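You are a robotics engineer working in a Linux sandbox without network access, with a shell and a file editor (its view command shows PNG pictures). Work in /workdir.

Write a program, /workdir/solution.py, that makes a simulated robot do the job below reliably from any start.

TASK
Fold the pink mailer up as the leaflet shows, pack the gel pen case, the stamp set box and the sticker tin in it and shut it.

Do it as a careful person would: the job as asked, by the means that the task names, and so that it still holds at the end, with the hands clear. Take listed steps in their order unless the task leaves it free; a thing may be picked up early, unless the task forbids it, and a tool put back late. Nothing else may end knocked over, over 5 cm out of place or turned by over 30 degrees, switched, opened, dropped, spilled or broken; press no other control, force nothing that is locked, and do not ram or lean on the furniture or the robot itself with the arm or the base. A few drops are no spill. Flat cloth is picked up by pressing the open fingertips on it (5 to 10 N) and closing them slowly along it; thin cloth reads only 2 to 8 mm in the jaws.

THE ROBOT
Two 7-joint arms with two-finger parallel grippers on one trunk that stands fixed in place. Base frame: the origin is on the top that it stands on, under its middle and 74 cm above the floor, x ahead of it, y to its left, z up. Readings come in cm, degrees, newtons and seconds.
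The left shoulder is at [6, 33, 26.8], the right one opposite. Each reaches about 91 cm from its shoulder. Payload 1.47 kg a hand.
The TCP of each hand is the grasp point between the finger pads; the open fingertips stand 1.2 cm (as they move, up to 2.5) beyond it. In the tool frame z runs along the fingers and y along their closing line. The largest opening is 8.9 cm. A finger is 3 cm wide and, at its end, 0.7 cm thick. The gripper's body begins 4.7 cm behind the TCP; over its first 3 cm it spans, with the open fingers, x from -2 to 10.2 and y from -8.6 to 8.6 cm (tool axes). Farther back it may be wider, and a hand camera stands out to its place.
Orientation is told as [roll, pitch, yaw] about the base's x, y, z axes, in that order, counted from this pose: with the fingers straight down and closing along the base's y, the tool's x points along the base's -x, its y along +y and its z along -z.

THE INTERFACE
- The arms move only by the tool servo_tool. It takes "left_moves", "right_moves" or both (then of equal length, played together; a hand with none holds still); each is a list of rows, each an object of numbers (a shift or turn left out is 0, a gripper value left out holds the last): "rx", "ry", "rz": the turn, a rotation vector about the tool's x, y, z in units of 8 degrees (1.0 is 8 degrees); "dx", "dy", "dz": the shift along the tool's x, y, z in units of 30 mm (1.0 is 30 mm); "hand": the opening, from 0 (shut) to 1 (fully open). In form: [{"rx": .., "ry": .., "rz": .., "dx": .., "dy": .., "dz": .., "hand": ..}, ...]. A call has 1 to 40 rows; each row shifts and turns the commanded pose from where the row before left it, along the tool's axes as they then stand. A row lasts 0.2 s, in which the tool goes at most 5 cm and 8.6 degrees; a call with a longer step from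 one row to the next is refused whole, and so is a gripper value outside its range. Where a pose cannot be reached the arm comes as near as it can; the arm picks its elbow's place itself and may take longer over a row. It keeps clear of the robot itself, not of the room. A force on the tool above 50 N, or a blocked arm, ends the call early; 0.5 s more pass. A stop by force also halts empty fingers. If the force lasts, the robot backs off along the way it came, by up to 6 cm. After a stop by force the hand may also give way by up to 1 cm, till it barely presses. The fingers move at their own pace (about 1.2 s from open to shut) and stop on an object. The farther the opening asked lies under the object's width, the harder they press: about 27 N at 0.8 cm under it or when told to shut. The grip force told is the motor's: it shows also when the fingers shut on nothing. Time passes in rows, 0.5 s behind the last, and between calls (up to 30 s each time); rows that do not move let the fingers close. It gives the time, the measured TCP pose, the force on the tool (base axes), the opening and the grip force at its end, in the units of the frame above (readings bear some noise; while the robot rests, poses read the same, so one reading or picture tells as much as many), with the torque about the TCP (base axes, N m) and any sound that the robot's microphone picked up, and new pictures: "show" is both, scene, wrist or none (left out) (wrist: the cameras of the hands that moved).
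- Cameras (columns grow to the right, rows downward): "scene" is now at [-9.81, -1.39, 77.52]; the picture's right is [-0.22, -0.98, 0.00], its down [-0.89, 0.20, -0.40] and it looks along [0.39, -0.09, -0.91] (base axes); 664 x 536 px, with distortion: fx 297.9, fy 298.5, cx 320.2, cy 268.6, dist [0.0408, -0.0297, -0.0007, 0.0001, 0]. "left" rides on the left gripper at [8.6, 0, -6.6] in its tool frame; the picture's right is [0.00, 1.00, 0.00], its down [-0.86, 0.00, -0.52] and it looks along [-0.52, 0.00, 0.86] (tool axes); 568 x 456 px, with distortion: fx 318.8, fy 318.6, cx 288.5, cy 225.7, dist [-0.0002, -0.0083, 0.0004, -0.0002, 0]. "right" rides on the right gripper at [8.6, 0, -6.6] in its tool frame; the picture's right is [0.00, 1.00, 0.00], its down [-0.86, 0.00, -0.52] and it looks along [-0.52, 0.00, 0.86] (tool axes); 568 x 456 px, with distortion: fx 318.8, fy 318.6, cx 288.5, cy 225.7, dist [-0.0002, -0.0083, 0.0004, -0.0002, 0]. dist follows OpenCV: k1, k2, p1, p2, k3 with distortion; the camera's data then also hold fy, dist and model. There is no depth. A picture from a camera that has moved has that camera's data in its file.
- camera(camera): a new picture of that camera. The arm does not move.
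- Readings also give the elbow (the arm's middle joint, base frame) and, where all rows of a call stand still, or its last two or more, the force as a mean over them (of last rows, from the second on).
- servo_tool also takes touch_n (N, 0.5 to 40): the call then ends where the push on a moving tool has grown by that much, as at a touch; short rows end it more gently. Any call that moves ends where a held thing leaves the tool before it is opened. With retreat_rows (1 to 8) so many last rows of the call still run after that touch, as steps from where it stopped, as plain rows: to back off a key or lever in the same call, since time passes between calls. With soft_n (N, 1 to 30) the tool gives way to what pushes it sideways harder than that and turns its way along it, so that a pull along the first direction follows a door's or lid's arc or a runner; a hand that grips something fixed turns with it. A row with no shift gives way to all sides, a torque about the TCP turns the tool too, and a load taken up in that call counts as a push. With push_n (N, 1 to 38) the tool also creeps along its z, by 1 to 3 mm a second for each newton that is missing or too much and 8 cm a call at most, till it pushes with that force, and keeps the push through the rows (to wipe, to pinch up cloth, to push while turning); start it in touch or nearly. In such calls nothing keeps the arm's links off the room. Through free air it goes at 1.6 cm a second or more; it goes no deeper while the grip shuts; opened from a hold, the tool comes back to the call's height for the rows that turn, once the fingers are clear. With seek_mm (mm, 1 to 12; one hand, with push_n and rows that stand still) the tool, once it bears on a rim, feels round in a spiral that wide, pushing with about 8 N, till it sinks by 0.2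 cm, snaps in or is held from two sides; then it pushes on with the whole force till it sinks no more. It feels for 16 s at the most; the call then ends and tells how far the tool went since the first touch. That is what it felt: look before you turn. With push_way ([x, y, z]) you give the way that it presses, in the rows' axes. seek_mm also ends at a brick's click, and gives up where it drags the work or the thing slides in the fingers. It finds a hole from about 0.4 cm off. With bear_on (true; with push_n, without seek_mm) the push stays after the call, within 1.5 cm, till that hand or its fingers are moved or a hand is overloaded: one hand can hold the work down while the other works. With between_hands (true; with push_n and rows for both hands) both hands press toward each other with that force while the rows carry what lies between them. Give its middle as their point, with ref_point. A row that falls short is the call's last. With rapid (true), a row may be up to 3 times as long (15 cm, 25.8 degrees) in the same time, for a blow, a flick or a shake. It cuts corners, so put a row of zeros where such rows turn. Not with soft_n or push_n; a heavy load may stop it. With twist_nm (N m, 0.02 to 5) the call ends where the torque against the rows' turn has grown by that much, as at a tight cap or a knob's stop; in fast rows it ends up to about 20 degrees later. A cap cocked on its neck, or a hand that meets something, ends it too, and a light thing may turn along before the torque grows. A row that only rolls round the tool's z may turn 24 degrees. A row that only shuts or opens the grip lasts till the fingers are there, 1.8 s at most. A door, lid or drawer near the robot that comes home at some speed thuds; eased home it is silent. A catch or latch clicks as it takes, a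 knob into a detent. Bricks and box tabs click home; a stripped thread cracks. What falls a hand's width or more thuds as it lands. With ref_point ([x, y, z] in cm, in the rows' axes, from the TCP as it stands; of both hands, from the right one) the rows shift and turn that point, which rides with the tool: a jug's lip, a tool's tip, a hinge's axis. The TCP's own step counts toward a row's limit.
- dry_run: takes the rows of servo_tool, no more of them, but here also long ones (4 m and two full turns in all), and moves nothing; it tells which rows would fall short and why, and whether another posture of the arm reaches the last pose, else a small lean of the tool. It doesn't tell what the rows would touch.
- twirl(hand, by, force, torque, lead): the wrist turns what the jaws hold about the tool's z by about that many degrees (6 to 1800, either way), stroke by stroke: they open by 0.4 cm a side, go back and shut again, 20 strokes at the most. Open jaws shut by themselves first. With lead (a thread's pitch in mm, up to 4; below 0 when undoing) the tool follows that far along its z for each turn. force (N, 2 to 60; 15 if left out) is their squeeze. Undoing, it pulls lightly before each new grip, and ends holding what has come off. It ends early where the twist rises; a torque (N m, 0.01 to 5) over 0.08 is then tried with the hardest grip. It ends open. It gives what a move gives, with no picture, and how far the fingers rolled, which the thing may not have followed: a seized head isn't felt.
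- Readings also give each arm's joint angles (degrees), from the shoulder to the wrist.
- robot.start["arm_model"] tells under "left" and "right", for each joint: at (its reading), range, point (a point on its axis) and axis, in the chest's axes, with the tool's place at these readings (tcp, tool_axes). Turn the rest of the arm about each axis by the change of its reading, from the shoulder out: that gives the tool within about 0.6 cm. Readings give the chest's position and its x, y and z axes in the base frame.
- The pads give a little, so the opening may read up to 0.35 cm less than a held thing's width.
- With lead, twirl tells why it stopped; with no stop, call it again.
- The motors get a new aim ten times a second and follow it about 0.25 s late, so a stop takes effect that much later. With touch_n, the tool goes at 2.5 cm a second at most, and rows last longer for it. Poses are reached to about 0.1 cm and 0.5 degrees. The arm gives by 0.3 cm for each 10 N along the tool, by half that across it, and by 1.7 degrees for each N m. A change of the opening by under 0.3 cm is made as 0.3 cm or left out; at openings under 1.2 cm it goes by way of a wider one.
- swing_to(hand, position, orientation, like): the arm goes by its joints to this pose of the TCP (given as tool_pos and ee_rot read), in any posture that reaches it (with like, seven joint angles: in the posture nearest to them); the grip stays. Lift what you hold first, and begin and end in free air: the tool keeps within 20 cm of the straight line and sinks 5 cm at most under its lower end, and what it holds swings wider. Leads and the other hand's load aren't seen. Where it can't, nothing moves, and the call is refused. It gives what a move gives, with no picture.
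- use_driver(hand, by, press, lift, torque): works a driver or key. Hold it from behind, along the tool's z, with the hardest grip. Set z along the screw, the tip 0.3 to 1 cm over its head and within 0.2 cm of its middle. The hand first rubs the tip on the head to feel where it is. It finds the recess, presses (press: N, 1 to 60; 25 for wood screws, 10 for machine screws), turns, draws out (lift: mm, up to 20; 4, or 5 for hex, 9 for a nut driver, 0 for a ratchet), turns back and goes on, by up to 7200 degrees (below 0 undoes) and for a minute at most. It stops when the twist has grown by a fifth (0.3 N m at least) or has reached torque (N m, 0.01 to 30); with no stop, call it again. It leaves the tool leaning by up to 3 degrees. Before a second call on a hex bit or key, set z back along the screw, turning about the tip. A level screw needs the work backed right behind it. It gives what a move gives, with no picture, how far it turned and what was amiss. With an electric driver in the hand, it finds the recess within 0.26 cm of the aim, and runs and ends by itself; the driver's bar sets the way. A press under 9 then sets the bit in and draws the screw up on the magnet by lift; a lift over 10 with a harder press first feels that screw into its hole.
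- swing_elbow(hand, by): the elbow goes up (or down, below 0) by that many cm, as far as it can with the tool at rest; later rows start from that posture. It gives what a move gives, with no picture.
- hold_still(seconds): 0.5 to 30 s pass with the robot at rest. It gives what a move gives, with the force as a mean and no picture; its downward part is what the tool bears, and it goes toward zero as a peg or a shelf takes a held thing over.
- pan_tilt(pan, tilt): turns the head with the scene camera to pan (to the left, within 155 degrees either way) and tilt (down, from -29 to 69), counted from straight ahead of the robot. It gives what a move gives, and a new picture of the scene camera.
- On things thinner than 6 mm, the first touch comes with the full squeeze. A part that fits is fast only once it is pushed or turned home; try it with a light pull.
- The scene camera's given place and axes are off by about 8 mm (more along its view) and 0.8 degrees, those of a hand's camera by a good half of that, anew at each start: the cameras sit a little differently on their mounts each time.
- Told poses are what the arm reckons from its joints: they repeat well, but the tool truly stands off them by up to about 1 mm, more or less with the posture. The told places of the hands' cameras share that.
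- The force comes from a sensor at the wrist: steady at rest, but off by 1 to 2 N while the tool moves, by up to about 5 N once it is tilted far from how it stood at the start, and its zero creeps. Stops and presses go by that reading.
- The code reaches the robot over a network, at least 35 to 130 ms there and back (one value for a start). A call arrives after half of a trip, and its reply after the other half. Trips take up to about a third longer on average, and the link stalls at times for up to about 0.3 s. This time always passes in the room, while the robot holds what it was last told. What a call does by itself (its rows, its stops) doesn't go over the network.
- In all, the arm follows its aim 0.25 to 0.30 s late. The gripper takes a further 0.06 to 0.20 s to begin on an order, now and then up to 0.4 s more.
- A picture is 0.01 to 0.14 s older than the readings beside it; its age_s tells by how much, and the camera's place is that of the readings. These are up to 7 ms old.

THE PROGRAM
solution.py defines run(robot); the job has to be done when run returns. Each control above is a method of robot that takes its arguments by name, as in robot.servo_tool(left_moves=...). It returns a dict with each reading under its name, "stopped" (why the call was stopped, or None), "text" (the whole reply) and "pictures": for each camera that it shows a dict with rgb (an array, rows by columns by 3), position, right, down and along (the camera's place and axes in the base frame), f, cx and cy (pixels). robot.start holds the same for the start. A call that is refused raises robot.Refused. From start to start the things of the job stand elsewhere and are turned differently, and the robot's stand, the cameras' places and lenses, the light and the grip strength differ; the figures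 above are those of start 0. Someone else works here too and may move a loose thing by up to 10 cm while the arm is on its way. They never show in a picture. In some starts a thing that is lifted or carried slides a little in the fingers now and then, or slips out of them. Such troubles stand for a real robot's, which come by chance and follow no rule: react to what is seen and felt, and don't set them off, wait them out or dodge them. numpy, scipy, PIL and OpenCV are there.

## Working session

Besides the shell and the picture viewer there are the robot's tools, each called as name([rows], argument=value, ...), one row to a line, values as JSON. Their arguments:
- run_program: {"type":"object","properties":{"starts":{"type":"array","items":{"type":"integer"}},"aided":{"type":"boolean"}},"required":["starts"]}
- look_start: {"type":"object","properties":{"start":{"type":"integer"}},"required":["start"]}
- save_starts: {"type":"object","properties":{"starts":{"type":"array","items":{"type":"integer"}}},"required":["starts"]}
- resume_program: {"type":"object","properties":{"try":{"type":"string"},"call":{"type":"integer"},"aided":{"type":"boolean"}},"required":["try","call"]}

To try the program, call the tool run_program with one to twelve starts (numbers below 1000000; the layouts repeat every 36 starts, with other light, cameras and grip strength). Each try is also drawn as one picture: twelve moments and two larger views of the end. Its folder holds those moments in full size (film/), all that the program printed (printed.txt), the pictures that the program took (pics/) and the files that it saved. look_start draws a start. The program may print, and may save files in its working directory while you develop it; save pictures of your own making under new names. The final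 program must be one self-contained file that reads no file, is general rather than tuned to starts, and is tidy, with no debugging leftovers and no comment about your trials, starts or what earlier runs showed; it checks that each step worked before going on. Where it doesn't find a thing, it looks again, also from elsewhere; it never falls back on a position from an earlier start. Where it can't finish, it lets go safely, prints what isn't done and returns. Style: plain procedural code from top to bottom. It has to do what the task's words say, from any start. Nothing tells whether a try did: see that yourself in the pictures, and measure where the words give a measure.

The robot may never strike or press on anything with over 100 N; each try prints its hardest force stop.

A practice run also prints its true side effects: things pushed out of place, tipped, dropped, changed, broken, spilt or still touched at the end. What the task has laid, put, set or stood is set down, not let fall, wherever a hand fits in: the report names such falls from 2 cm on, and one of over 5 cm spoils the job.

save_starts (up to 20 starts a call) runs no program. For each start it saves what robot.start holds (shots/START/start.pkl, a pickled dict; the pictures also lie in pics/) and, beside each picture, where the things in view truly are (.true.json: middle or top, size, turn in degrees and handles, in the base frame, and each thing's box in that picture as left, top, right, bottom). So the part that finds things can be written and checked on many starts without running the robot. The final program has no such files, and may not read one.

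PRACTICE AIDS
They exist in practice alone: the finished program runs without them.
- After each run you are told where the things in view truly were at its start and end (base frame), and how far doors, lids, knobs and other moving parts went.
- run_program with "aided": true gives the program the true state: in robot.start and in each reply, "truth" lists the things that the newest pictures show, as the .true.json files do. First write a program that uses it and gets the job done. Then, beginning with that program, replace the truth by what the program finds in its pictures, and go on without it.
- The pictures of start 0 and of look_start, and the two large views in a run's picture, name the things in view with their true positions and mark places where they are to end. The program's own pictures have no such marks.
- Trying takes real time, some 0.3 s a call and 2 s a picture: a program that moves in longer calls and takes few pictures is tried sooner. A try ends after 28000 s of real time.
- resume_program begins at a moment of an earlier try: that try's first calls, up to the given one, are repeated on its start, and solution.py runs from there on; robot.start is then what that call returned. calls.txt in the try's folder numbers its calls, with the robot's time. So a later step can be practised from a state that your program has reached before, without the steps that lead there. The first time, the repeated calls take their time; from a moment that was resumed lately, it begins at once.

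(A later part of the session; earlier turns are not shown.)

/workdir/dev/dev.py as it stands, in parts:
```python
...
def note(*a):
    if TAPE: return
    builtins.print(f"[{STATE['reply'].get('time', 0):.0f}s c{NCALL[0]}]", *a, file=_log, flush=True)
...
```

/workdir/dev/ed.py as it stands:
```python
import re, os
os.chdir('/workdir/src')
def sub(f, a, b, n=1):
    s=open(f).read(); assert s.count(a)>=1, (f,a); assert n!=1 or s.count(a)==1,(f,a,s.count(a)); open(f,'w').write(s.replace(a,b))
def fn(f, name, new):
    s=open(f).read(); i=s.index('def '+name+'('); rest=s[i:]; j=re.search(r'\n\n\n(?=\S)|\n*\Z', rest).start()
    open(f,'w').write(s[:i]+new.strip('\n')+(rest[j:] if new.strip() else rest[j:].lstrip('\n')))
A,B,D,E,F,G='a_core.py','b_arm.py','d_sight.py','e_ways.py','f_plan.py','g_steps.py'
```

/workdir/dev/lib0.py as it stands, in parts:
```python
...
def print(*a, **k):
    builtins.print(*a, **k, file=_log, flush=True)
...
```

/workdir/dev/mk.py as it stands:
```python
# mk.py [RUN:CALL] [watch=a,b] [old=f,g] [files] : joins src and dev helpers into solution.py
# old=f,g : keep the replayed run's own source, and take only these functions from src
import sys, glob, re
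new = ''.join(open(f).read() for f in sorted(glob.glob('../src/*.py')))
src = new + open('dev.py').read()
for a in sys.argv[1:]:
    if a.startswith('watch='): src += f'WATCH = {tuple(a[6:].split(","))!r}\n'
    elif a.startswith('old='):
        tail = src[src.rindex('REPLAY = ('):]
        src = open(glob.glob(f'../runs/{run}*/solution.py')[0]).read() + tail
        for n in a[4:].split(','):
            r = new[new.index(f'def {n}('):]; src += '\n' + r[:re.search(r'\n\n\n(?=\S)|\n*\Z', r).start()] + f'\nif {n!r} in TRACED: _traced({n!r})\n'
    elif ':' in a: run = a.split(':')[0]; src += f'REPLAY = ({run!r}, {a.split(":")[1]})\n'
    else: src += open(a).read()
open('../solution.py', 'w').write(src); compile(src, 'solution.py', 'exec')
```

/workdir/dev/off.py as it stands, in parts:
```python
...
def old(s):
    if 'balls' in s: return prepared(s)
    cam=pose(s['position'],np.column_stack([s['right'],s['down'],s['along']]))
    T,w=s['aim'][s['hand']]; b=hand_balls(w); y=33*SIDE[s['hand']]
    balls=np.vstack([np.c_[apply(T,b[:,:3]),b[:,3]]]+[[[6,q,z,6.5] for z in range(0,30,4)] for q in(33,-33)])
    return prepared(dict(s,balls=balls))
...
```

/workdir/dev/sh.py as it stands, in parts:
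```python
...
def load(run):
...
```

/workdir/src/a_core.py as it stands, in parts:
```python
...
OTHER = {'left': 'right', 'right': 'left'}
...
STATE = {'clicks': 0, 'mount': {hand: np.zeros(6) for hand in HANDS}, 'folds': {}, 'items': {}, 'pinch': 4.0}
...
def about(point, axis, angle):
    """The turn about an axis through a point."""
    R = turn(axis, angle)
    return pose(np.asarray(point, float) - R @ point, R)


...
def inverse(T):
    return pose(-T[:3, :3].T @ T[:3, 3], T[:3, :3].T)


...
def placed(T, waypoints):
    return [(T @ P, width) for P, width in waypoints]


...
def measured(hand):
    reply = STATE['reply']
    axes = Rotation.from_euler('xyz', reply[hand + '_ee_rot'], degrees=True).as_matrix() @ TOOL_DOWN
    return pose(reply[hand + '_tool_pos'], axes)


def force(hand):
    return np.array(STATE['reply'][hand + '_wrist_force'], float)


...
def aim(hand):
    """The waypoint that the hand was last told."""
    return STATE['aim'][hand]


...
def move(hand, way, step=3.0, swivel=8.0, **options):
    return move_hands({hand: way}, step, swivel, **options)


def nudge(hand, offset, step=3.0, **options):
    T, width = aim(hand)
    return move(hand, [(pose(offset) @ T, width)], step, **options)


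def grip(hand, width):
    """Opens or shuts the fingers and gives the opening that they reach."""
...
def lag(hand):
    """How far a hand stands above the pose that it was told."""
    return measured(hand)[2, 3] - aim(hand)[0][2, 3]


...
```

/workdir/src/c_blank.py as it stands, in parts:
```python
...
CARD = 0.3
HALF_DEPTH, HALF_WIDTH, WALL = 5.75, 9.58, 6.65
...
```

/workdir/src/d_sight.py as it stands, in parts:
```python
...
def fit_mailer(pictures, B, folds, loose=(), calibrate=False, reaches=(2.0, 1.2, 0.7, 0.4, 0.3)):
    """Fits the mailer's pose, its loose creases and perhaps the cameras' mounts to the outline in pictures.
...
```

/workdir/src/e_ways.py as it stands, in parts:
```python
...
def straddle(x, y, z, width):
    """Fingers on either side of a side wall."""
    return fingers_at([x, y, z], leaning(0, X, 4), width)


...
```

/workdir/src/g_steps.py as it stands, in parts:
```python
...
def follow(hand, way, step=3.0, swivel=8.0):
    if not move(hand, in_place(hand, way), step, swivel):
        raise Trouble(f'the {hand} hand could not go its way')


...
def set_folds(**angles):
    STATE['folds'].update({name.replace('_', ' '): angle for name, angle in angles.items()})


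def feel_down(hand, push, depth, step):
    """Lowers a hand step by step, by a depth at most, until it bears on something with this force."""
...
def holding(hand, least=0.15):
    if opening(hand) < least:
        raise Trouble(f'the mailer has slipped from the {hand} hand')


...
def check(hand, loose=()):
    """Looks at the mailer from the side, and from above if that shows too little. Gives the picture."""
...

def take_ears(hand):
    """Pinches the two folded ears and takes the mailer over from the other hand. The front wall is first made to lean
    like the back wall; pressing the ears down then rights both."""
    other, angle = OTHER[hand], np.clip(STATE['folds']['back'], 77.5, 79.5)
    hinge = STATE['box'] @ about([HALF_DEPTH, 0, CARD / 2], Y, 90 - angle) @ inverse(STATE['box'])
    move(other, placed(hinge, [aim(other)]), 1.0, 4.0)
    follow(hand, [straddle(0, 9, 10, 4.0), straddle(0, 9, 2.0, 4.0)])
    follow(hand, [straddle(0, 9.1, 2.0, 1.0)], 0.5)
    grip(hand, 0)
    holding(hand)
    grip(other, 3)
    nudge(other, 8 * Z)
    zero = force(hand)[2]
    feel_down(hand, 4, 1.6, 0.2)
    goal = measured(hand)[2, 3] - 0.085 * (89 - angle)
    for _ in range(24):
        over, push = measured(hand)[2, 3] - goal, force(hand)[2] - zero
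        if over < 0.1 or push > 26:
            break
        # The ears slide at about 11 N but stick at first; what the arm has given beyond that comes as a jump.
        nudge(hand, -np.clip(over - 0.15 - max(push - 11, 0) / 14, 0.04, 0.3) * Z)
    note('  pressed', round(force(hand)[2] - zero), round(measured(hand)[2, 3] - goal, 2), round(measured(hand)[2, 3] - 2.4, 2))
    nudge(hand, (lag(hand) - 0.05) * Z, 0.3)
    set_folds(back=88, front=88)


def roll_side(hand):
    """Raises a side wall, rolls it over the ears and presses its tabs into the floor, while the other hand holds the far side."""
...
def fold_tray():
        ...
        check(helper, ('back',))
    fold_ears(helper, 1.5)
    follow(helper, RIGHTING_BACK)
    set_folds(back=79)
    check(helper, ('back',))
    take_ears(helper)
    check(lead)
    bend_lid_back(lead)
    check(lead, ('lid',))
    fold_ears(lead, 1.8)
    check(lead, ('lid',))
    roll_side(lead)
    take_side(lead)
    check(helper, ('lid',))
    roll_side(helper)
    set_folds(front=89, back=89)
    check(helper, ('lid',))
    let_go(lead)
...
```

resume_program(try="083_start17", call=131, aided=true)

```text
start 17: the program ran to its end; ended at 554 s after 156 calls; force stops 0; side effects: none; picture: runs/084_start17/film.png
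truly, at the start (base frame, cm): pink mailer middle [33.8, -47.5, 0.2], turned 55.0 degrees; gel pen case middle [29.9, -7.3, 1.4], turned -154.0 degrees; pink mailer inside top [33.5, -47.3, 0.3], turned 55.0 degrees; stamp set box middle [26.3, 0.3, 1.5], turned -154.0 degrees; sticker tin middle [22.6, 8.0, 1.4], turned -154.0 degrees; order board middle [26.3, 0.3, 0.3], turned -154.0 degrees; pink mailer front wall middle [41.3, -52.6, 0.2], turned to 0.0 degrees (shut 90.0, open 0.0); pink mailer right outer wall middle [41.2, -36.8, 0.2], turned to -0.0 degrees (shut 90.0, open 0.0); pink mailer right front ear middle [47.9, -42.9, 0.2], turned to -0.0 degrees (shut 90.0, open 0.0); pink mailer back wall middle [26.3, -42.3, 0.2], turned to -0.0 degrees (shut 90.0, open 0.0); pink mailer right wall top middle [43.2, -33.8, 0.2], turned to 0.0 degrees (shut 90.0, open 0.0); pink mailer right back ear middle [33.1, -32.7, 0.2], turned to 0.0 degrees (shut 90.0, open 0.0); pink mailer left outer wall middle [26.4, -58.1, 0.2], turned to -0.0 degrees (shut 90.0, open 0.0); pink mailer left front ear middle [34.5, -62.3, 0.2], turned to -0.0 degrees (shut 90.0, open 0.0); pink mailer right inner wall middle [45.3, -30.8, 0.2], turned to 0.0 degrees (shut 90.0, open 0.0); pink mailer left wall top middle [24.3, -61.2, 0.2], turned to 0.0 degrees (shut 90.0, open 0.0)
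truly, at the end (base frame, cm): pink mailer middle [38.1, -36.9, 0.2], turned 98.0 degrees; pink mailer inside top [37.7, -37.0, 0.3], turned 98.0 degrees; stamp set box middle [38.8, -37.0, 2.8], turned 98.0 degrees; sticker tin middle [38.2, -36.9, 4.4], turned 98.0 degrees; pink mailer right wall top middle [36.9, -27.7, 6.9], turned to 87.8 degrees (shut 90.0, open 0.0); pink mailer right lid wing middle [36.8, -28.8, 4.2], turned to 95.2 degrees (shut 90.0, open 0.0); pink mailer right inner wall middle [36.9, -28.1, 3.6], turned to 91.5 degrees (shut 90.0, open 0.0); pink mailer right outer wall middle [36.8, -27.4, 3.5], turned to 89.6 degrees (shut 90.0, open 0.0); pink mailer lid middle [38.0, -36.9, 6.7], turned to 91.5 degrees (shut 90.0, open 0.0); pink mailer tuck flap middle [43.5, -36.2, 3.6], turned to 88.1 degrees (shut 90.0, open 0.0); pink mailer back wall middle [32.4, -37.7, 3.5], turned to 90.0 degrees (shut 90.0, open 0.0); pink mailer front wall middle [43.8, -36.1, 3.5], turned to 90.2 degrees (shut 90.0, open 0.0); pink mailer left wall top middle [39.4, -46.1, 6.9], turned to 78.0 degrees (shut 90.0, open 0.0); pink mailer left outer wall middle [39.4, -46.4, 3.5], turned to 89.7 degrees (shut 90.0, open 0.0); pink mailer left inner wall middle [39.3, -45.7, 3.7], turned to 101.2 degrees (shut 90.0, open 0.0); pink mailer left lid wing middle [39.0, -44.9, 4.3], turned to 99.8 degrees (shut 90.0, open 0.0)
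truly, parts that move: pink mailer front wall turns from 90 (shut) to 0 (open) degrees: 0 at the start, -44.1 to 91.1 on the way, 90.2 at the end; pink mailer right outer wall turns from 90 (shut) to 0 (open) degrees: -0 at the start, -1.4 to 90.4 on the way, 89.6 at the end; pink mailer right front ear turns from 90 (shut) to 0 (open) degrees: -0 at the start, -0 to 166 on the way, 89.5 at the end; pink mailer back wall turns from 90 (shut) to 0 (open) degrees: -0 at the start, -0 to 137.3 on the way, 90 at the end; pink mailer right wall top turns from 90 (shut) to 0 (open) degrees: 0 at the start, 0 to 88.5 on the way, 87.8 at the end; pink mailer right back ear turns from 90 (shut) to 0 (open) degrees: 0 at the start, 0 to 157.4 on the way, 89.5 at the end; pink mailer left outer wall turns from 90 (shut) to 0 (open) degrees: -0 at the start, -1.8 to 90.3 on the way, 89.7 at the end; pink mailer left front ear turns from 90 (shut) to 0 (open) degrees: -0 at the start, -0 to 158.6 on the way, 89.5 at the end
Done: the mailer is folded, packed and shut.
```

```bash
cd /workdir/dev; cut -c1-200 ../runs/084*/log.txt | grep -v "item fit\|cross\|free spot"
```

```text
--- live 131 246.9 247.0
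[247s c131] look r ok 0.86 moved(-0.1 -0.1 -1) lid=-23 | true (-0.1 0.1 z0.2 y-1 t0) back=83 lid=-16
[247s c131] == roll_side right
[287s c138] side right width 0.96 clicks 0
[298s c147]   clicks 2
[298s c147] == take_side right
[309s c156] look l ok 0.94 moved(0.3 0.3 1) lid=-18 | true (-0.1 -0.2 z0.2 y-0 t0) ri=100 rt=80 lid=-16
[309s c156] == roll_side left
[326s c163] side left width 0.96 clicks 0
[338s c174]   clicks 2
[340s c176] look l ok 0.90 moved(-0.0 -0.1 -0) lid=-16 | true (-0.1 -0.1 z0.2 y0 t0) ri=100 rt=80 lid=-16
[343s c178] == pack_item gel pen case
[343s c178]   with right
[357s c183]   item not seen 0.14
[372s c191]   put True 3.97 [-1. -0.  0.]
[376s c195] look r ok 0.89 moved(0.0 -0.2 1) | true (-0.0 0.1 z0.2 y-1 t0) rt=79 ri=101
[376s c195]   in box [ 1.2  0.2 90.5]
[376s c195] == pack_item stamp set box
[376s c195]   with right
[399s c207]   put True 4.81 [-1. -0. -0.]
[403s c211] look r ok 0.84 moved(-0.3 0.0 0) | true (0.1 0.1 z0.2 y-1 t0) rt=79 ri=101
[403s c211]   in box [ 0.8 -0.1 90.2]
[403s c211] == pack_item sticker tin
[403s c211]   with right
[425s c223]   put True 4.47 [-1.  0.  0.]
[429s c227] look r ok 0.81 moved(-0.2 -0.0 0) | true (0.0 0.1 z0.2 y-1 t0) rt=79 ri=101
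[429s c227]   in box [ 0.1 -0.1 90.2]
[429s c227] == shut right
[441s c231] look r ok 0.92 moved(0.1 0.2 -0) lid=-17 | true (-0.0 -0.1 z0.2 y-1 t0) rt=79 ri=101
[450s c236] == fold_wing left
[450s c238] look l ok 0.92 moved(0.1 0.1 1) lid=-17 | true (-0.2 -0.2 z0.2 y-0 t0) ri=101 rt=79
[463s c242]   sticks out 859 0
[477s c252] == fold_wing right
[481s c254] look r ok 0.96 moved(-0.0 -0.3 -0) lid=-22 | true (-0.1 -0.1 z0.2 y0 t0) lid=-17
[493s c258]   sticks out 1456 0
[496s c261] look r ok 0.94 moved(0.2 -0.2 1) lid=-16 | true (-0.1 -0.1 z0.2 y-1 t0) lid=-17
[506s c270] == tuck_flap right
[536s c279] == press_lid right
[551s c285] look r ok 0.91 moved(0.1 -0.2 -0) | true (-0.0 -0.3 z0.2 y-0 t0) rt=78
[551s c285]   sticks out 3749 0
[551s c285]   sticks out 640 0
[553s c286] short: left 2.8 [100.1  36.6 -52.1  88.2  44.9  54.8 135. ] ["left joints allow a turn about the tool's z of: [330.0, -50.0]"]
```

```bash
cd /workdir/runs; for d in 07*/ 08*/; do if grep -q "pressed" $d/log.txt; then echo "$d $(grep -h 'pressed' $d/log.txt | cut -d']' -f2) | $(grep -A12 'pressed' $d/log.txt | grep -o 'back=[0-9]*\|front=[0-9]*' | tr '\n' ' ') | $(grep -A40 'pressed' $d/log.txt| grep -o 'rt=[0-9]*\|lt=[0-9]*' | head -2 | tr '\n' ' ') $(grep TROUBLE $d/log.txt | cut -c1-80)"; fi; done
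```

```text
072_start10/    pressed 11 -0.06 0.9 |  | rt=81 rt=81  [462s c254] TROUBLE the right hand could not go its way
072_start12/    pressed 11 -0.28 0.84 |  |  
072_start13/    pressed 8 0.06 0.26 | back=83 front=80 back=82 front=80 back=81 front=77 back=81 front=77 back=81 front=77  |  [208s c111] TROUBLE the mailer is not to be seen as it should be
072_start15/    pressed 13 0.05 1.13 |  |  [225s c105] TROUBLE the right hand could not go its way
072_start4/    pressed 18 0.08 0.54 | back=84  |  [282s c155] TROUBLE the tabs of the left side have not clicked home
072_start9/    pressed 10 -0.56 0.63 | front=92  |  [387s c219] TROUBLE the mailer is not to be seen as it should be
073_start13/    pressed 8 0.07 0.9 | back=79 front=76 front=76 back=79 front=76 back=79 front=77 back=79 back=78 front=76 back=79 front=75 back=79 front=74 back=79 front=74 back=79 front=74 back=79 front=74  |  [248s c209] TROUBLE the mailer is not to be seen as it should be
075_start0/    pressed 13 -0.03 1.0 |  |  
075_start10/    pressed 10 -0.12 0.9 | back=84  | rt=81 rt=81  
075_start15/    pressed 13 0.06 1.04 |  | rt=82 rt=82  
075_start4/    pressed 11 -0.53 0.53 | front=92 back=92  |  [243s c122] TROUBLE the tabs of the right side have not clicked home
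075_start9/    pressed 10 -0.2 0.61 |  |  [336s c193] TROUBLE the gel pen case could not be packed
077_start13/    pressed 13 0.04 1.18 |  | rt=81 rt=81  
077_start14/    pressed 9 0.08 1.11 | back=84  | lt=84 lt=84  
077_start18/    pressed 11 0.05 0.99 | back=83 back=84  | rt=83 rt=82  
077_start4/    pressed 17 -0.1 1.12 | front=92  | rt=81 rt=81  
083_start16/    pressed 14 0.1 1.31 | back=84 back=84  | rt=84 rt=83  [490s c288] TROUBLE the stamp set box could not be packed
083_start17/    pressed 11 0.02 1.3 | back=82 back=83  |  [275s c148] TROUBLE the tabs of the right side have not clicked home
```

```bash
cd /workdir/dev; cat sh.py | head -20; cat > q6.py <<'E'
from off import *
for d in sorted(glob.glob('../runs/07[2-7]*')+glob.glob('../runs/083*')):
    try: S=load(d.split('/')[-1])
    except Exception as e: continue
    for s in S:
        g=s['guess']
        if 'lid' in g and not any('outer' in k for k in g) and s['tag'].count('fold_tray'):
            STATE['mount']=s['mount']; p=old(s)
            B,fo,_,sh=fit_mailer([p],s['box'],g,('lid','back','front'))
            print(d[8:],s['call'],sum('ear' in k for k in g),round(sh,2),*[f"{n}={fo[n]:.0f}/{s['folds'].get(n,-1):.0f}" for n in ('front','back','lid')])
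E
python3 q6.py
```

```text
import pickle, cv2, numpy as np, glob
def load(run):
    out=[]
    for d in sorted(glob.glob(f'/workdir/runs/{run}*')):
        try:
            with open(d+'/shots.pkl','rb') as f:
                while 1:
                    s=pickle.load(f); s['rgb']=cv2.imdecode(np.frombuffer(s['png'],np.uint8),1); s['run']=d.split('/')[-1]; out.append(s)
        except (EOFError,FileNotFoundError): pass
    return out
def sheet(ims,cols,sc=1.0,path='/workdir/v/a.png'):
    ims=[cv2.resize(np.ascontiguousarray(i),None,fx=sc,fy=sc,interpolation=cv2.INTER_AREA) for i in ims]
    while len(ims)%cols: ims.append(ims[0]*0)
    cv2.imwrite(path,np.vstack([np.hstack(ims[k:k+cols]) for k in range(0,len(ims),cols)])[...,::-1])
072_start10 94 2 0.79 front=72/86 back=84/84 lid=-17/-20
072_start10 101 4 0.75 front=72/86 back=85/85 lid=-15/-17
072_start12 93 2 0.84 front=71/89 back=90/87 lid=-26/-22
072_start12 100 4 0.86 front=76/90 back=87/87 lid=-20/-19
072_start13 100 2 0.57 front=87/80 back=89/82 lid=-20/-24
072_start13 107 4 0.28 front=88/77 back=85/81 lid=-19/-20
072_start13 109 4 0.48 front=88/77 back=76/81 lid=-11/-20
072_start13 111 4 0.37 front=89/77 back=89/81 lid=-19/-20
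072_start15 102 2 0.94 front=73/86 back=86/85 lid=-25/-21
072_start4 104 2 0.86 front=71/86 back=83/84 lid=-18/-18
072_start4 111 4 0.85 front=88/87 back=85/85 lid=-14/-15
072_start9 99 2 0.94 front=72/90 back=93/89 lid=-30/-24
072_start9 106 4 0.93 front=73/91 back=95/90 lid=-28/-20
073_start13 155 2 0.68 front=71/77 back=80/79 lid=-5/-20
073_start13 205 4 0.4 front=86/75 back=75/79 lid=-23/-17
073_start13 207 4 0.41 front=88/75 back=84/79 lid=-23/-17
073_start13 209 4 0.47 front=88/75 back=70/79 lid=5/-17
074_start15 102 2 0.94 front=73/86 back=86/85 lid=-25/-21
075_start0 101 2 0.95 front=72/88 back=88/87 lid=-25/-22
075_start0 108 4 0.93 front=88/88 back=88/87 lid=-21/-19
075_start10 93 2 0.77 front=72/86 back=84/84 lid=-17/-20
075_start10 100 4 0.67 front=75/87 back=82/84 lid=-13/-17
075_start15 101 2 0.95 front=73/86 back=87/84 lid=-25/-20
075_start15 108 4 0.92 front=73/86 back=86/84 lid=-22/-20
075_start4 100 2 0.96 front=72/90 back=92/89 lid=-26/-23
075_start4 107 4 0.96 front=73/90 back=91/90 lid=-22/-20
075_start9 94 2 0.96 front=72/89 back=89/87 lid=-26/-21
075_start9 101 4 0.9 front=72/89 back=89/87 lid=-21/-18
076_start9 94 2 0.96 front=72/89 back=89/87 lid=-26/-21
076_start9 101 4 0.9 front=72/89 back=89/87 lid=-21/-18
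077_start13 102 2 0.94 front=72/86 back=87/85 lid=-24/-21
077_start13 109 4 0.95 front=73/86 back=87/85 lid=-22/-20
077_start14 95 2 0.95 front=73/84 back=85/84 lid=-21/-18
077_start14 102 4 0.94 front=73/85 back=87/84 lid=-20/-16
077_start18 101 2 0.95 front=72/85 back=85/83 lid=-22/-18
077_start18 108 4 0.95 front=73/86 back=85/84 lid=-18/-16
077_start4 118 2 0.92 front=72/89 back=87/86 lid=-22/-18
077_start4 125 4 0.9 front=74/89 back=86/86 lid=-18/-17
083_start16 140 2 0.92 front=73/85 back=85/84 lid=-22/-18
083_start16 147 4 0.94 front=73/85 back=85/84 lid=-19/-16
083_start17 124 2 0.96 front=73/85 back=84/82 lid=-20/-17
083_start17 131 4 0.94 front=79/85 back=84/83 lid=-20/-16
```

```bash
cd /workdir/dev; python3 - <<'E'
exec(open('/workdir/dev/ed.py').read())
fn(G,'take_ears','''
def right_walls(hand, angle):
    """Presses two pinched ears down, so that their walls come up by an angle."""
    nudge(hand, lag(hand) * Z)
    zero = force(hand)[2]
    feel_down(hand, 4, 1.6, 0.2)
    goal = measured(hand)[2, 3] - 0.085 * angle
    for _ in range(24):
        over, push = measured(hand)[2, 3] - goal, force(hand)[2] - zero
        if over < 0.1 or push > 26:
            break
        # The ears slide at about 11 N but stick at first; what the arm has given beyond that comes as a jump.
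        nudge(hand, -np.clip(over - 0.15 - max(push - 11, 0) / 14, 0.04, 0.3) * Z)
    note('  pressed', round(angle), round(force(hand)[2] - zero), round(measured(hand)[2, 3] - goal, 2), round(measured(hand)[2, 3] - 2.4, 2))
    nudge(hand, (lag(hand) - 0.05) * Z, 0.3)
    set_folds(back=88, front=88)


def take_ears(hand):
    """Pinches the two folded ears and takes the mailer over from the other hand. The front wall is first made to lean
    like the back wall; pressing the ears down then rights both."""
    other, angle = OTHER[hand], np.clip(STATE['folds']['back'], 77.5, 79.5)
    hinge = STATE['box'] @ about([HALF_DEPTH, 0, CARD / 2], Y, 90 - angle) @ inverse(STATE['box'])
    move(other, placed(hinge, [aim(other)]), 1.0, 4.0)
    follow(hand, [straddle(0, 9, 10, 4.0), straddle(0, 9, 2.0, 4.0)])
    follow(hand, [straddle(0, 9.1, 2.0, 1.0)], 0.5)
    grip(hand, 0)
    holding(hand)
    grip(other, 3)
    nudge(other, 8 * Z)
    right_walls(hand, 89 - angle)
''')
sub(G,'''    check(lead, ('lid',))
    roll_side(lead)''','''    check(lead, ('lid', 'back'))
    if STATE['folds']['back'] < 85.5:
        right_walls(helper, min(88 - STATE['folds']['back'], 6))
    roll_side(lead)''')
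E
python3 mk.py
```

```text
(no output)
```

run_program(starts=[7,30,29,19,28,6], aided=true)

```text
start 7: the program ran to its end; ended at 526 s after 281 calls; force stops 0; side effects: none; picture: runs/085_start7/film.png
truly, at the start (base frame, cm): pink mailer middle [37.1, -55.3, 0.2], turned 104.0 degrees; gel pen case middle [19.3, -21.3, 1.4], turned 163.0 degrees; pink mailer inside top [36.7, -55.4, 0.3], turned 104.0 degrees; stamp set box middle [21.7, -13.1, 1.5], turned 163.0 degrees; sticker tin middle [24.1, -5.0, 1.4], turned 163.0 degrees; pink mailer right outer wall middle [34.0, -42.7, 0.2], turned to -0.0 degrees (shut 90.0, open 0.0); pink mailer right wall top middle [33.1, -39.1, 0.2], turned to 0.0 degrees (shut 90.0, open 0.0); pink mailer right back ear middle [25.6, -46.0, 0.2], turned to 0.0 degrees (shut 90.0, open 0.0); pink mailer right front ear middle [43.0, -41.7, 0.2], turned to -0.0 degrees (shut 90.0, open 0.0); pink mailer right inner wall middle [32.2, -35.6, 0.2], turned to 0.0 degrees (shut 90.0, open 0.0); order board middle [21.7, -13.1, 0.3], turned 163.0 degrees; burnisher middle [41.5, 19.0, 1.2], turned 94.0 degrees; pink mailer back wall middle [28.2, -57.5, 0.2], turned to -0.0 degrees (shut 90.0, open 0.0); pink mailer front wall middle [45.9, -53.1, 0.2], turned to 0.0 degrees (shut 90.0, open 0.0); pink mailer right lid wing middle [16.9, -49.0, 0.2], turned to 0.0 degrees (shut 90.0, open 0.0); pink mailer lid middle [19.6, -59.6, 0.2], turned to -0.0 degrees (shut 90.0, open 0.0)
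truly, at the end (base frame, cm): pink mailer middle [42.9, -31.2, 0.2], turned 81.0 degrees; stamp set box middle [43.5, -31.3, 2.8], turned 81.0 degrees; sticker tin middle [42.9, -31.2, 4.4], turned 81.0 degrees; pink mailer right wall top middle [44.3, -22.1, 6.9], turned to 90.1 degrees (shut 90.0, open 0.0); pink mailer right lid wing middle [43.9, -23.2, 4.3], turned to 97.7 degrees (shut 90.0, open 0.0); pink mailer lid middle [42.6, -31.2, 6.8], turned to 91.3 degrees (shut 90.0, open 0.0); pink mailer right outer wall middle [44.4, -21.8, 3.5], turned to 89.6 degrees (shut 90.0, open 0.0); pink mailer right inner wall middle [44.3, -22.5, 3.6], turned to 89.3 degrees (shut 90.0, open 0.0); pink mailer left wall top middle [41.4, -40.4, 6.9], turned to 85.5 degrees (shut 90.0, open 0.0); pink mailer tuck flap middle [48.2, -32.1, 3.7], turned to 88.3 degrees (shut 90.0, open 0.0); pink mailer back wall middle [37.1, -30.3, 3.5], turned to 89.4 degrees (shut 90.0, open 0.0); pink mailer front wall middle [48.5, -32.1, 3.5], turned to 90.2 degrees (shut 90.0, open 0.0); pink mailer left outer wall middle [41.3, -40.7, 3.5], turned to 89.6 degrees (shut 90.0, open 0.0); pink mailer left lid wing middle [41.4, -39.1, 4.3], turned to 99.8 degrees (shut 90.0, open 0.0); pink mailer left inner wall middle [41.5, -40.0, 3.6], turned to 93.8 degrees (shut 90.0, open 0.0); pink mailer left front ear middle [44.5, -40.9, 3.4], turned to 89.5 degrees (shut 90.0, open 0.0)
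truly, parts that move: pink mailer right outer wall turns from 90 (shut) to 0 (open) degrees: -0 at the start, -1.8 to 90.4 on the way, 89.6 at the end; pink mailer right wall top turns from 90 (shut) to 0 (open) degrees: 0 at the start, 0 to 92 on the way, 90.1 at the end; pink mailer right back ear turns from 90 (shut) to 0 (open) degrees: 0 at the start, 0 to 161.6 on the way, 90.9 at the end; pink mailer right front ear turns from 90 (shut) to 0 (open) degrees: -0 at the start, -0 to 164 on the way, 89.5 at the end; pink mailer right inner wall turns from 90 (shut) to 0 (open) degrees: 0 at the start, 0 to 109.6 on the way, 89.3 at the end; pink mailer back wall turns from 90 (shut) to 0 (open) degrees: -0 at the start, -0 to 137.3 on the way, 89.4 at the end; pink mailer front wall turns from 90 (shut) to 0 (open) degrees: 0 at the start, -43 to 91 on the way, 90.2 at the end; pink mailer right lid wing turns from 90 (shut) to 0 (open) degrees: 0 at the start, 0 to 169.1 on the way, 97.7 at the end
Done: the mailer is folded, packed and shut.

start 30: the program ran to its end; ended at 581 s after 304 calls; force stops 0; side effects: none; picture: runs/085_start30/film.png
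truly, at the start (base frame, cm): pink mailer middle [35.4, -51.0, 0.2], turned 59.0 degrees; gel pen case middle [17.9, -21.5, 1.4], turned -175.0 degrees; pink mailer inside top [35.1, -50.8, 0.3], turned 59.0 degrees; stamp set box middle [17.2, -13.0, 1.5], turned -175.0 degrees; sticker tin middle [16.5, -4.6, 1.4], turned -175.0 degrees; pink mailer front wall middle [43.2, -55.6, 0.2], turned to 0.0 degrees (shut 90.0, open 0.0); pink mailer right front ear middle [49.2, -45.4, 0.2], turned to -0.0 degrees (shut 90.0, open 0.0); pink mailer right outer wall middle [42.1, -39.8, 0.2], turned to -0.0 degrees (shut 90.0, open 0.0); pink mailer right wall top middle [43.9, -36.7, 0.2], turned to -0.0 degrees (shut 90.0, open 0.0); pink mailer back wall middle [27.6, -46.3, 0.2], turned to -0.0 degrees (shut 90.0, open 0.0); pink mailer left front ear middle [37.1, -65.7, 0.2], turned to -0.0 degrees (shut 90.0, open 0.0); pink mailer right back ear middle [33.8, -36.2, 0.2], turned to 0.0 degrees (shut 90.0, open 0.0); pink mailer right inner wall middle [45.8, -33.6, 0.2], turned to 0.0 degrees (shut 90.0, open 0.0); pink mailer left outer wall middle [28.8, -62.1, 0.2], turned to -0.0 degrees (shut 90.0, open 0.0); pink mailer left wall top middle [26.9, -65.3, 0.2], turned to 0.0 degrees (shut 90.0, open 0.0); burnisher middle [41.5, 19.0, 1.2], turned 94.0 degrees
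truly, at the end (base frame, cm): pink mailer middle [41.6, -32.7, 0.2], turned 89.0 degrees; stamp set box middle [42.1, -32.4, 2.8], turned -90.0 degrees; sticker tin middle [41.4, -32.6, 4.4], turned 90.0 degrees; pink mailer right wall top middle [41.7, -23.4, 6.9], turned to 88.2 degrees (shut 90.0, open 0.0); pink mailer right lid wing middle [41.5, -24.5, 4.2], turned to 96.9 degrees (shut 90.0, open 0.0); pink mailer lid middle [41.4, -32.7, 6.7], turned to 91.5 degrees (shut 90.0, open 0.0); pink mailer right inner wall middle [41.7, -23.8, 3.6], turned to 91.2 degrees (shut 90.0, open 0.0); pink mailer right outer wall middle [41.7, -23.1, 3.5], turned to 89.6 degrees (shut 90.0, open 0.0); pink mailer left wall top middle [41.4, -42.0, 6.9], turned to 81.9 degrees (shut 90.0, open 0.0); pink mailer tuck flap middle [47.0, -32.8, 3.5], turned to 88.1 degrees (shut 90.0, open 0.0); pink mailer back wall middle [35.8, -32.6, 3.5], turned to 90.0 degrees (shut 90.0, open 0.0); pink mailer front wall middle [47.3, -32.8, 3.5], turned to 90.3 degrees (shut 90.0, open 0.0); pink mailer left outer wall middle [41.4, -42.3, 3.5], turned to 89.6 degrees (shut 90.0, open 0.0); pink mailer left inner wall middle [41.4, -41.6, 3.7], turned to 97.4 degrees (shut 90.0, open 0.0); pink mailer left lid wing middle [41.2, -40.7, 4.3], turned to 99.4 degrees (shut 90.0, open 0.0); pink mailer left back ear middle [38.2, -41.9, 3.4], turned to 89.5 degrees (shut 90.0, open 0.0)
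truly, parts that move: pink mailer front wall turns from 90 (shut) to 0 (open) degrees: 0 at the start, -43.5 to 91 on the way, 90.3 at the end; pink mailer right front ear turns from 90 (shut) to 0 (open) degrees: -0 at the start, -1.3 to 163.6 on the way, 89.5 at the end; pink mailer right outer wall turns from 90 (shut) to 0 (open) degrees: -0 at the start, -23.3 to 90.4 on the way, 89.6 at the end; pink mailer right wall top turns from 90 (shut) to 0 (open) degrees: -0 at the start, -0 to 89.1 on the way, 88.2 at the end; pink mailer back wall turns from 90 (shut) to 0 (open) degrees: -0 at the start, -0 to 137.5 on the way, 90 at the end; pink mailer left front ear turns from 90 (shut) to 0 (open) degrees: -0 at the start, -0 to 158.8 on the way, 89.5 at the end; pink mailer right back ear turns from 90 (shut) to 0 (open) degrees: 0 at the start, -1.2 to 162.7 on the way, 89.5 at the end; pink mailer right inner wall turns from 90 (shut) to 0 (open) degrees: 0 at the start, 0 to 109.5 on the way, 91.2 at the end
Done: the mailer is folded, packed and shut.

start 29: the program ran to its end; ended at 180 s after 86 calls; force stops 0; side effects: none; picture: runs/085_start29/film.png
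truly, at the start (base frame, cm): pink mailer middle [27.9, -53.2, 0.2], turned 76.0 degrees; gel pen case middle [40.6, -8.1, 1.4], turned -77.0 degrees; stamp set box middle [32.3, -10.0, 1.5], turned -77.0 degrees; sticker tin middle [24.0, -11.9, 1.4], turned -77.0 degrees; pink mailer right front ear middle [39.4, -43.8, 0.2], turned to -0.0 degrees (shut 90.0, open 0.0); pink mailer front wall middle [36.7, -55.3, 0.2], turned to 0.0 degrees (shut 90.0, open 0.0); order board middle [32.3, -10.0, 0.3], turned -77.0 degrees; pink mailer right outer wall middle [31.0, -40.6, 0.2], turned to -0.0 degrees (shut 90.0, open 0.0); pink mailer right wall top middle [31.8, -37.0, 0.2], turned to 0.0 degrees (shut 90.0, open 0.0); pink mailer right inner wall middle [32.7, -33.5, 0.2], turned to 0.0 degrees (shut 90.0, open 0.0); pink mailer left front ear middle [33.8, -66.7, 0.2], turned to -0.0 degrees (shut 90.0, open 0.0); pink mailer left outer wall middle [24.9, -65.7, 0.2], turned to -0.0 degrees (shut 90.0, open 0.0); pink mailer left wall top middle [24.0, -69.3, 0.2], turned to 0.0 degrees (shut 90.0, open 0.0); burnisher middle [41.5, 19.0, 1.2], turned 94.0 degrees; pink mailer left inner wall middle [23.1, -72.8, 0.2], turned to 0.0 degrees (shut 90.0, open 0.0); pink mailer right lid wing middle [12.9, -38.3, 0.2], turned to 0.0 degrees (shut 90.0, open 0.0)
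truly, at the end (base frame, cm): pink mailer middle [31.2, -43.2, 0.2], turned 95.0 degrees; gel pen case middle [40.6, -8.1, 1.4], turned -77.0 degrees; pink mailer inside top [30.8, -43.3, 0.3], turned 95.0 degrees; stamp set box middle [32.3, -10.0, 1.5], turned -77.0 degrees; sticker tin middle [24.0, -11.9, 1.4], turned -77.0 degrees; pink mailer right front ear middle [36.1, -33.8, 4.3], turned to 95.6 degrees (shut 90.0, open 0.0); pink mailer right lid wing middle [21.1, -33.2, 12.0], turned to 1.2 degrees (shut 90.0, open 0.0); pink mailer right back ear middle [26.2, -34.5, 4.0], turned to 92.3 degrees (shut 90.0, open 0.0); pink mailer right outer wall middle [30.1, -30.3, 0.2], turned to 0.0 degrees (shut 90.0, open 0.0); pink mailer lid middle [22.0, -44.1, 11.9], turned to 0.6 degrees (shut 90.0, open 0.0); pink mailer right wall top middle [29.8, -26.7, 0.2], turned to 0.0 degrees (shut 90.0, open 0.0); pink mailer front wall middle [39.0, -42.5, 2.8], turned to 51.8 degrees (shut 90.0, open 0.0); pink mailer back wall middle [24.5, -43.8, 3.4], turned to 73.1 degrees (shut 90.0, open 0.0); pink mailer right inner wall middle [29.4, -23.1, 0.2], turned to -0.0 degrees (shut 90.0, open 0.0); pink mailer tuck flap middle [19.6, -44.3, 20.2], turned to 0.0 degrees (shut 90.0, open 0.0); pink mailer left lid wing middle [23.0, -54.9, 11.9], turned to 0.1 degrees (shut 90.0, open 0.0)
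truly, parts that move: pink mailer right front ear turns from 90 (shut) to 0 (open) degrees: -0 at the start, -0 to 165.8 on the way, 95.6 at the end; pink mailer front wall turns from 90 (shut) to 0 (open) degrees: 0 at the start, -44.5 to 89.6 on the way, 51.8 at the end; pink mailer right outer wall turns from 90 (shut) to 0 (open) degrees: -0 at the start, -1.6 to 1 on the way, 0 at the end; pink mailer right wall top turns from 90 (shut) to 0 (open) degrees: 0 at the start, 0 to 0 on the way, 0 at the end; pink mailer right inner wall turns from 90 (shut) to 0 (open) degrees: 0 at the start, 0 to 0 on the way, -0 at the end; pink mailer left front ear turns from 90 (shut) to 0 (open) degrees: -0 at the start, -0 to -0 on the way, -0 at the end; pink mailer left outer wall turns from 90 (shut) to 0 (open) degrees: -0 at the start, -1.8 to 1.7 on the way, 0 at the end; pink mailer left wall top turns from 90 (shut) to 0 (open) degrees: 0 at the start, 0 to 0 on the way, 0 at the end
Not done: folding the mailer, packing it, shutting it; the left hand could not go its way.

start 19: the program ran to its end; ended at 710 s after 360 calls; force stops 0; side effects: none; picture: runs/085_start19/film.png
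truly, at the start (base frame, cm): pink mailer middle [43.7, -56.6, 0.2], turned 87.0 degrees; gel pen case middle [34.6, -27.1, 1.4], turned -117.0 degrees; pink mailer inside top [43.3, -56.6, 0.3], turned 87.0 degrees; stamp set box middle [27.0, -23.3, 1.5], turned -117.0 degrees; sticker tin middle [19.5, -19.4, 1.4], turned -117.0 degrees; burnisher middle [51.5, 9.0, 1.2], turned 94.0 degrees; caddy middle [36.5, 13.0, 1.8], turned 90.0 degrees; pink mailer back wall middle [34.6, -56.2, 0.2], turned to -0.0 degrees (shut 90.0, open 0.0); pink mailer right back ear middle [35.3, -44.4, 0.2], turned to 0.0 degrees (shut 90.0, open 0.0); pink mailer right outer wall middle [44.3, -43.7, 0.2], turned to -0.0 degrees (shut 90.0, open 0.0); pink mailer lid middle [25.6, -55.8, 0.2], turned to -0.0 degrees (shut 90.0, open 0.0); pink mailer front wall middle [52.7, -57.0, 0.2], turned to 0.0 degrees (shut 90.0, open 0.0); pink mailer right wall top middle [44.4, -40.0, 0.2], turned to 0.0 degrees (shut 90.0, open 0.0); pink mailer right lid wing middle [26.1, -44.8, 0.2], turned to 0.0 degrees (shut 90.0, open 0.0); pink mailer left back ear middle [34.2, -68.0, 0.2], turned to 0.0 degrees (shut 90.0, open 0.0); pink mailer right front ear middle [53.2, -45.2, 0.2], turned to -0.0 degrees (shut 90.0, open 0.0)
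truly, at the end (base frame, cm): pink mailer middle [51.9, -14.3, 0.2], turned 109.0 degrees; gel pen case middle [52.9, -14.0, 1.1], turned 110.0 degrees; stamp set box middle [52.3, -13.9, 2.8], turned 109.0 degrees; sticker tin middle [51.8, -13.9, 4.4], turned 109.0 degrees; pink mailer right wall top middle [48.9, -5.6, 6.9], turned to 88.0 degrees (shut 90.0, open 0.0); pink mailer right lid wing middle [49.0, -6.7, 4.2], turned to 96.1 degrees (shut 90.0, open 0.0); pink mailer right inner wall middle [49.0, -5.9, 3.6], turned to 91.4 degrees (shut 90.0, open 0.0); pink mailer right outer wall middle [48.8, -5.3, 3.5], turned to 89.6 degrees (shut 90.0, open 0.0); pink mailer lid middle [51.8, -14.4, 6.7], turned to 91.4 degrees (shut 90.0, open 0.0); pink mailer tuck flap middle [57.0, -12.5, 3.5], turned to 88.2 degrees (shut 90.0, open 0.0); pink mailer front wall middle [57.3, -12.4, 3.5], turned to 90.2 degrees (shut 90.0, open 0.0); pink mailer back wall middle [46.5, -16.2, 3.5], turned to 90.2 degrees (shut 90.0, open 0.0); pink mailer left wall top middle [54.9, -23.1, 6.9], turned to 86.3 degrees (shut 90.0, open 0.0); pink mailer left outer wall middle [55.1, -23.4, 3.5], turned to 89.6 degrees (shut 90.0, open 0.0); burnisher middle [51.5, 9.0, 1.2], turned 94.0 degrees; pink mailer left lid wing middle [54.4, -22.1, 4.2], turned to 96.3 degrees (shut 90.0, open 0.0)
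truly, parts that move: pink mailer back wall turns from 90 (shut) to 0 (open) degrees: -0 at the start, -0 to 137.5 on the way, 90.2 at the end; pink mailer right back ear turns from 90 (shut) to 0 (open) degrees: 0 at the start, 0 to 162.6 on the way, 89.5 at the end; pink mailer right outer wall turns from 90 (shut) to 0 (open) degrees: -0 at the start, -1.6 to 90.4 on the way, 89.6 at the end; pink mailer lid turns from 90 (shut) to 0 (open) degrees: -0 at the start, -39.5 to 91.5 on the way, 91.4 at the end; pink mailer front wall turns from 90 (shut) to 0 (open) degrees: 0 at the start, -44 to 91.1 on the way, 90.2 at the end; pink mailer right wall top turns from 90 (shut) to 0 (open) degrees: 0 at the start, 0 to 88.3 on the way, 88 at the end; pink mailer right lid wing turns from 90 (shut) to 0 (open) degrees: 0 at the start, 0 to 166.1 on the way, 96.1 at the end; pink mailer left back ear turns from 90 (shut) to 0 (open) degrees: 0 at the start, -0.5 to 162 on the way, 89.5 at the end
Not done: shutting it; the lid does not stay shut.

start 28: the program ran to its end; ended at 524 s after 282 calls; force stops 0; side effects: none; picture: runs/085_start28/film.png
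truly, at the start (base frame, cm): pink mailer middle [36.3, -36.4, 0.2], turned 127.0 degrees; gel pen case middle [31.9, -6.4, 1.4], turned -100.0 degrees; pink mailer inside top [35.9, -36.7, 0.3], turned 127.0 degrees; stamp set box middle [23.6, -4.9, 1.5], turned -100.0 degrees; sticker tin middle [15.2, -3.3, 1.4], turned -100.0 degrees; pink mailer back wall middle [28.9, -41.9, 0.2], turned to -0.0 degrees (shut 90.0, open 0.0); pink mailer left back ear middle [36.1, -51.3, 0.2], turned to 0.0 degrees (shut 90.0, open 0.0); pink mailer lid middle [21.8, -47.2, 0.2], turned to -0.0 degrees (shut 90.0, open 0.0); pink mailer left lid wing middle [28.3, -56.0, 0.2], turned to 0.0 degrees (shut 90.0, open 0.0); pink mailer left outer wall middle [44.0, -46.8, 0.2], turned to -0.0 degrees (shut 90.0, open 0.0); pink mailer tuck flap middle [14.9, -52.3, 0.2], turned to -0.0 degrees (shut 90.0, open 0.0); pink mailer left wall top middle [46.2, -49.8, 0.2], turned to -0.0 degrees (shut 90.0, open 0.0); pink mailer right back ear middle [22.0, -32.3, 0.2], turned to 0.0 degrees (shut 90.0, open 0.0); pink mailer right lid wing middle [15.2, -38.4, 0.2], turned to 0.0 degrees (shut 90.0, open 0.0); pink mailer left inner wall middle [48.3, -52.7, 0.2], turned to 0.0 degrees (shut 90.0, open 0.0); pink mailer front wall middle [43.5, -31.0, 0.2], turned to 0.0 degrees (shut 90.0, open 0.0)
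truly, at the end (base frame, cm): pink mailer middle [41.4, -32.3, 0.2], turned 83.0 degrees; gel pen case middle [42.6, -32.5, 1.1], turned -98.0 degrees; pink mailer inside top [41.0, -32.2, 0.3], turned 83.0 degrees; stamp set box middle [41.9, -32.5, 2.8], turned -97.0 degrees; sticker tin middle [41.2, -32.4, 4.4], turned -97.0 degrees; pink mailer right wall top middle [42.5, -23.1, 6.9], turned to 81.9 degrees (shut 90.0, open 0.0); pink mailer right lid wing middle [42.1, -24.0, 4.3], turned to 94.1 degrees (shut 90.0, open 0.0); pink mailer right inner wall middle [42.4, -23.4, 3.7], turned to 97.4 degrees (shut 90.0, open 0.0); pink mailer right outer wall middle [42.5, -22.7, 3.5], turned to 89.6 degrees (shut 90.0, open 0.0); pink mailer lid middle [41.2, -32.2, 6.8], turned to 91.4 degrees (shut 90.0, open 0.0); pink mailer tuck flap middle [46.8, -32.9, 3.6], turned to 88.1 degrees (shut 90.0, open 0.0); pink mailer front wall middle [47.1, -32.9, 3.5], turned to 90.3 degrees (shut 90.0, open 0.0); pink mailer back wall middle [35.7, -31.6, 3.5], turned to 89.6 degrees (shut 90.0, open 0.0); pink mailer left wall top middle [40.3, -41.5, 6.9], turned to 89.9 degrees (shut 90.0, open 0.0); pink mailer left outer wall middle [40.3, -41.8, 3.5], turned to 89.6 degrees (shut 90.0, open 0.0); pink mailer left lid wing middle [40.2, -40.2, 4.3], turned to 99.4 degrees (shut 90.0, open 0.0)
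truly, parts that move: pink mailer back wall turns from 90 (shut) to 0 (open) degrees: -0 at the start, -0 to 136.9 on the way, 89.6 at the end; pink mailer left back ear turns from 90 (shut) to 0 (open) degrees: 0 at the start, -0.8 to 156.1 on the way, 89.5 at the end; pink mailer lid turns from 90 (shut) to 0 (open) degrees: -0 at the start, -37.1 to 91.5 on the way, 91.4 at the end; pink mailer left lid wing turns from 90 (shut) to 0 (open) degrees: 0 at the start, -2.7 to 172 on the way, 99.4 at the end; pink mailer left outer wall turns from 90 (shut) to 0 (open) degrees: -0 at the start, -1.1 to 90.3 on the way, 89.6 at the end; pink mailer tuck flap turns from 90 (shut) to 0 (open) degrees: -0 at the start, -0 to 112.7 on the way, 88.1 at the end; pink mailer left wall top turns from 90 (shut) to 0 (open) degrees: -0 at the start, -0.1 to 93 on the way, 89.9 at the end; pink mailer right back ear turns from 90 (shut) to 0 (open) degrees: 0 at the start, 0 to 158.7 on the way, 89.5 at the end
Done: the mailer is folded, packed and shut.

start 6: the program ran to its end; ended at 538 s after 292 calls; force stops 0; side effects: none; picture: runs/085_start6/film.png
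truly, at the start (base frame, cm): pink mailer middle [20.2, 9.0, 0.2], turned 130.0 degrees; gel pen case middle [14.5, 64.4, 1.4], turned 11.0 degrees; pink mailer inside top [19.9, 8.7, 0.3], turned 130.0 degrees; stamp set box middle [16.1, 56.1, 1.5], turned 11.0 degrees; sticker tin middle [17.8, 47.7, 1.4], turned 11.0 degrees; order board middle [16.1, 56.1, 0.3], turned 11.0 degrees; pink mailer left front ear middle [34.7, 5.8, 0.2], turned to -0.0 degrees (shut 90.0, open 0.0); caddy middle [16.5, 93.0, 1.8], turned 90.0 degrees; pink mailer left inner wall middle [33.3, -6.5, 0.2], turned to 0.0 degrees (shut 90.0, open 0.0); pink mailer left wall top middle [31.0, -3.7, 0.2], turned to 0.0 degrees (shut 90.0, open 0.0); pink mailer left outer wall middle [28.6, -0.9, 0.2], turned to -0.0 degrees (shut 90.0, open 0.0); pink mailer front wall middle [27.2, 14.9, 0.2], turned to 0.0 degrees (shut 90.0, open 0.0); burnisher middle [31.5, 89.0, 1.2], turned 94.0 degrees; pink mailer left back ear middle [21.0, -5.8, 0.2], turned to 0.0 degrees (shut 90.0, open 0.0)
truly, at the end (base frame, cm): pink mailer left wall top middle [33.3, 16.2, 6.9], turned to 89.7 degrees (shut 90.0, open 0.0); pink mailer left lid wing middle [33.1, 17.2, 4.3], turned to 94.0 degrees (shut 90.0, open 0.0); pink mailer lid middle [33.1, 25.4, 6.8], turned to 91.1 degrees (shut 90.0, open 0.0); pink mailer left outer wall middle [33.3, 15.8, 3.5], turned to 89.6 degrees (shut 90.0, open 0.0); pink mailer left inner wall middle [33.3, 16.6, 3.6], turned to 89.7 degrees (shut 90.0, open 0.0); pink mailer right wall top middle [33.2, 34.7, 6.9], turned to 81.8 degrees (shut 90.0, open 0.0); pink mailer tuck flap middle [38.7, 25.5, 3.7], turned to 88.5 degrees (shut 90.0, open 0.0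); pink mailer back wall middle [27.5, 25.4, 3.5], turned to 89.5 degrees (shut 90.0, open 0.0); pink mailer front wall middle [39.0, 25.5, 3.5], turned to 90.3 degrees (shut 90.0, open 0.0); pink mailer right outer wall middle [33.2, 35.0, 3.5], turned to 89.6 degrees (shut 90.0, open 0.0); pink mailer right lid wing middle [33.0, 33.5, 4.3], turned to 99.3 degrees (shut 90.0, open 0.0); pink mailer right inner wall middle [33.2, 34.3, 3.7], turned to 97.6 degrees (shut 90.0, open 0.0); order board middle [16.1, 56.1, 0.3], turned 11.0 degrees
truly, parts that move: pink mailer left front ear turns from 90 (shut) to 0 (open) degrees: -0 at the start, -0 to 165 on the way, 89.5 at the end; pink mailer left inner wall turns from 90 (shut) to 0 (open) degrees: 0 at the start, 0 to 110.3 on the way, 89.7 at the end; pink mailer left wall top turns from 90 (shut) to 0 (open) degrees: 0 at the start, 0 to 91.6 on the way, 89.7 at the end; pink mailer left outer wall turns from 90 (shut) to 0 (open) degrees: -0 at the start, -1.9 to 90.4 on the way, 89.6 at the end; pink mailer front wall turns from 90 (shut) to 0 (open) degrees: 0 at the start, -42.7 to 91.1 on the way, 90.3 at the end; pink mailer left back ear turns from 90 (shut) to 0 (open) degrees: 0 at the start, 0 to 160.9 on the way, 89.5 at the end; pink mailer back wall turns from 90 (shut) to 0 (open) degrees: -0 at the start, -0 to 137.2 on the way, 89.5 at the end; pink mailer left lid wing turns from 90 (shut) to 0 (open) degrees: 0 at the start, 0 to 163.4 on the way, 94 at the end
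Done: the mailer is folded, packed and shut.
```

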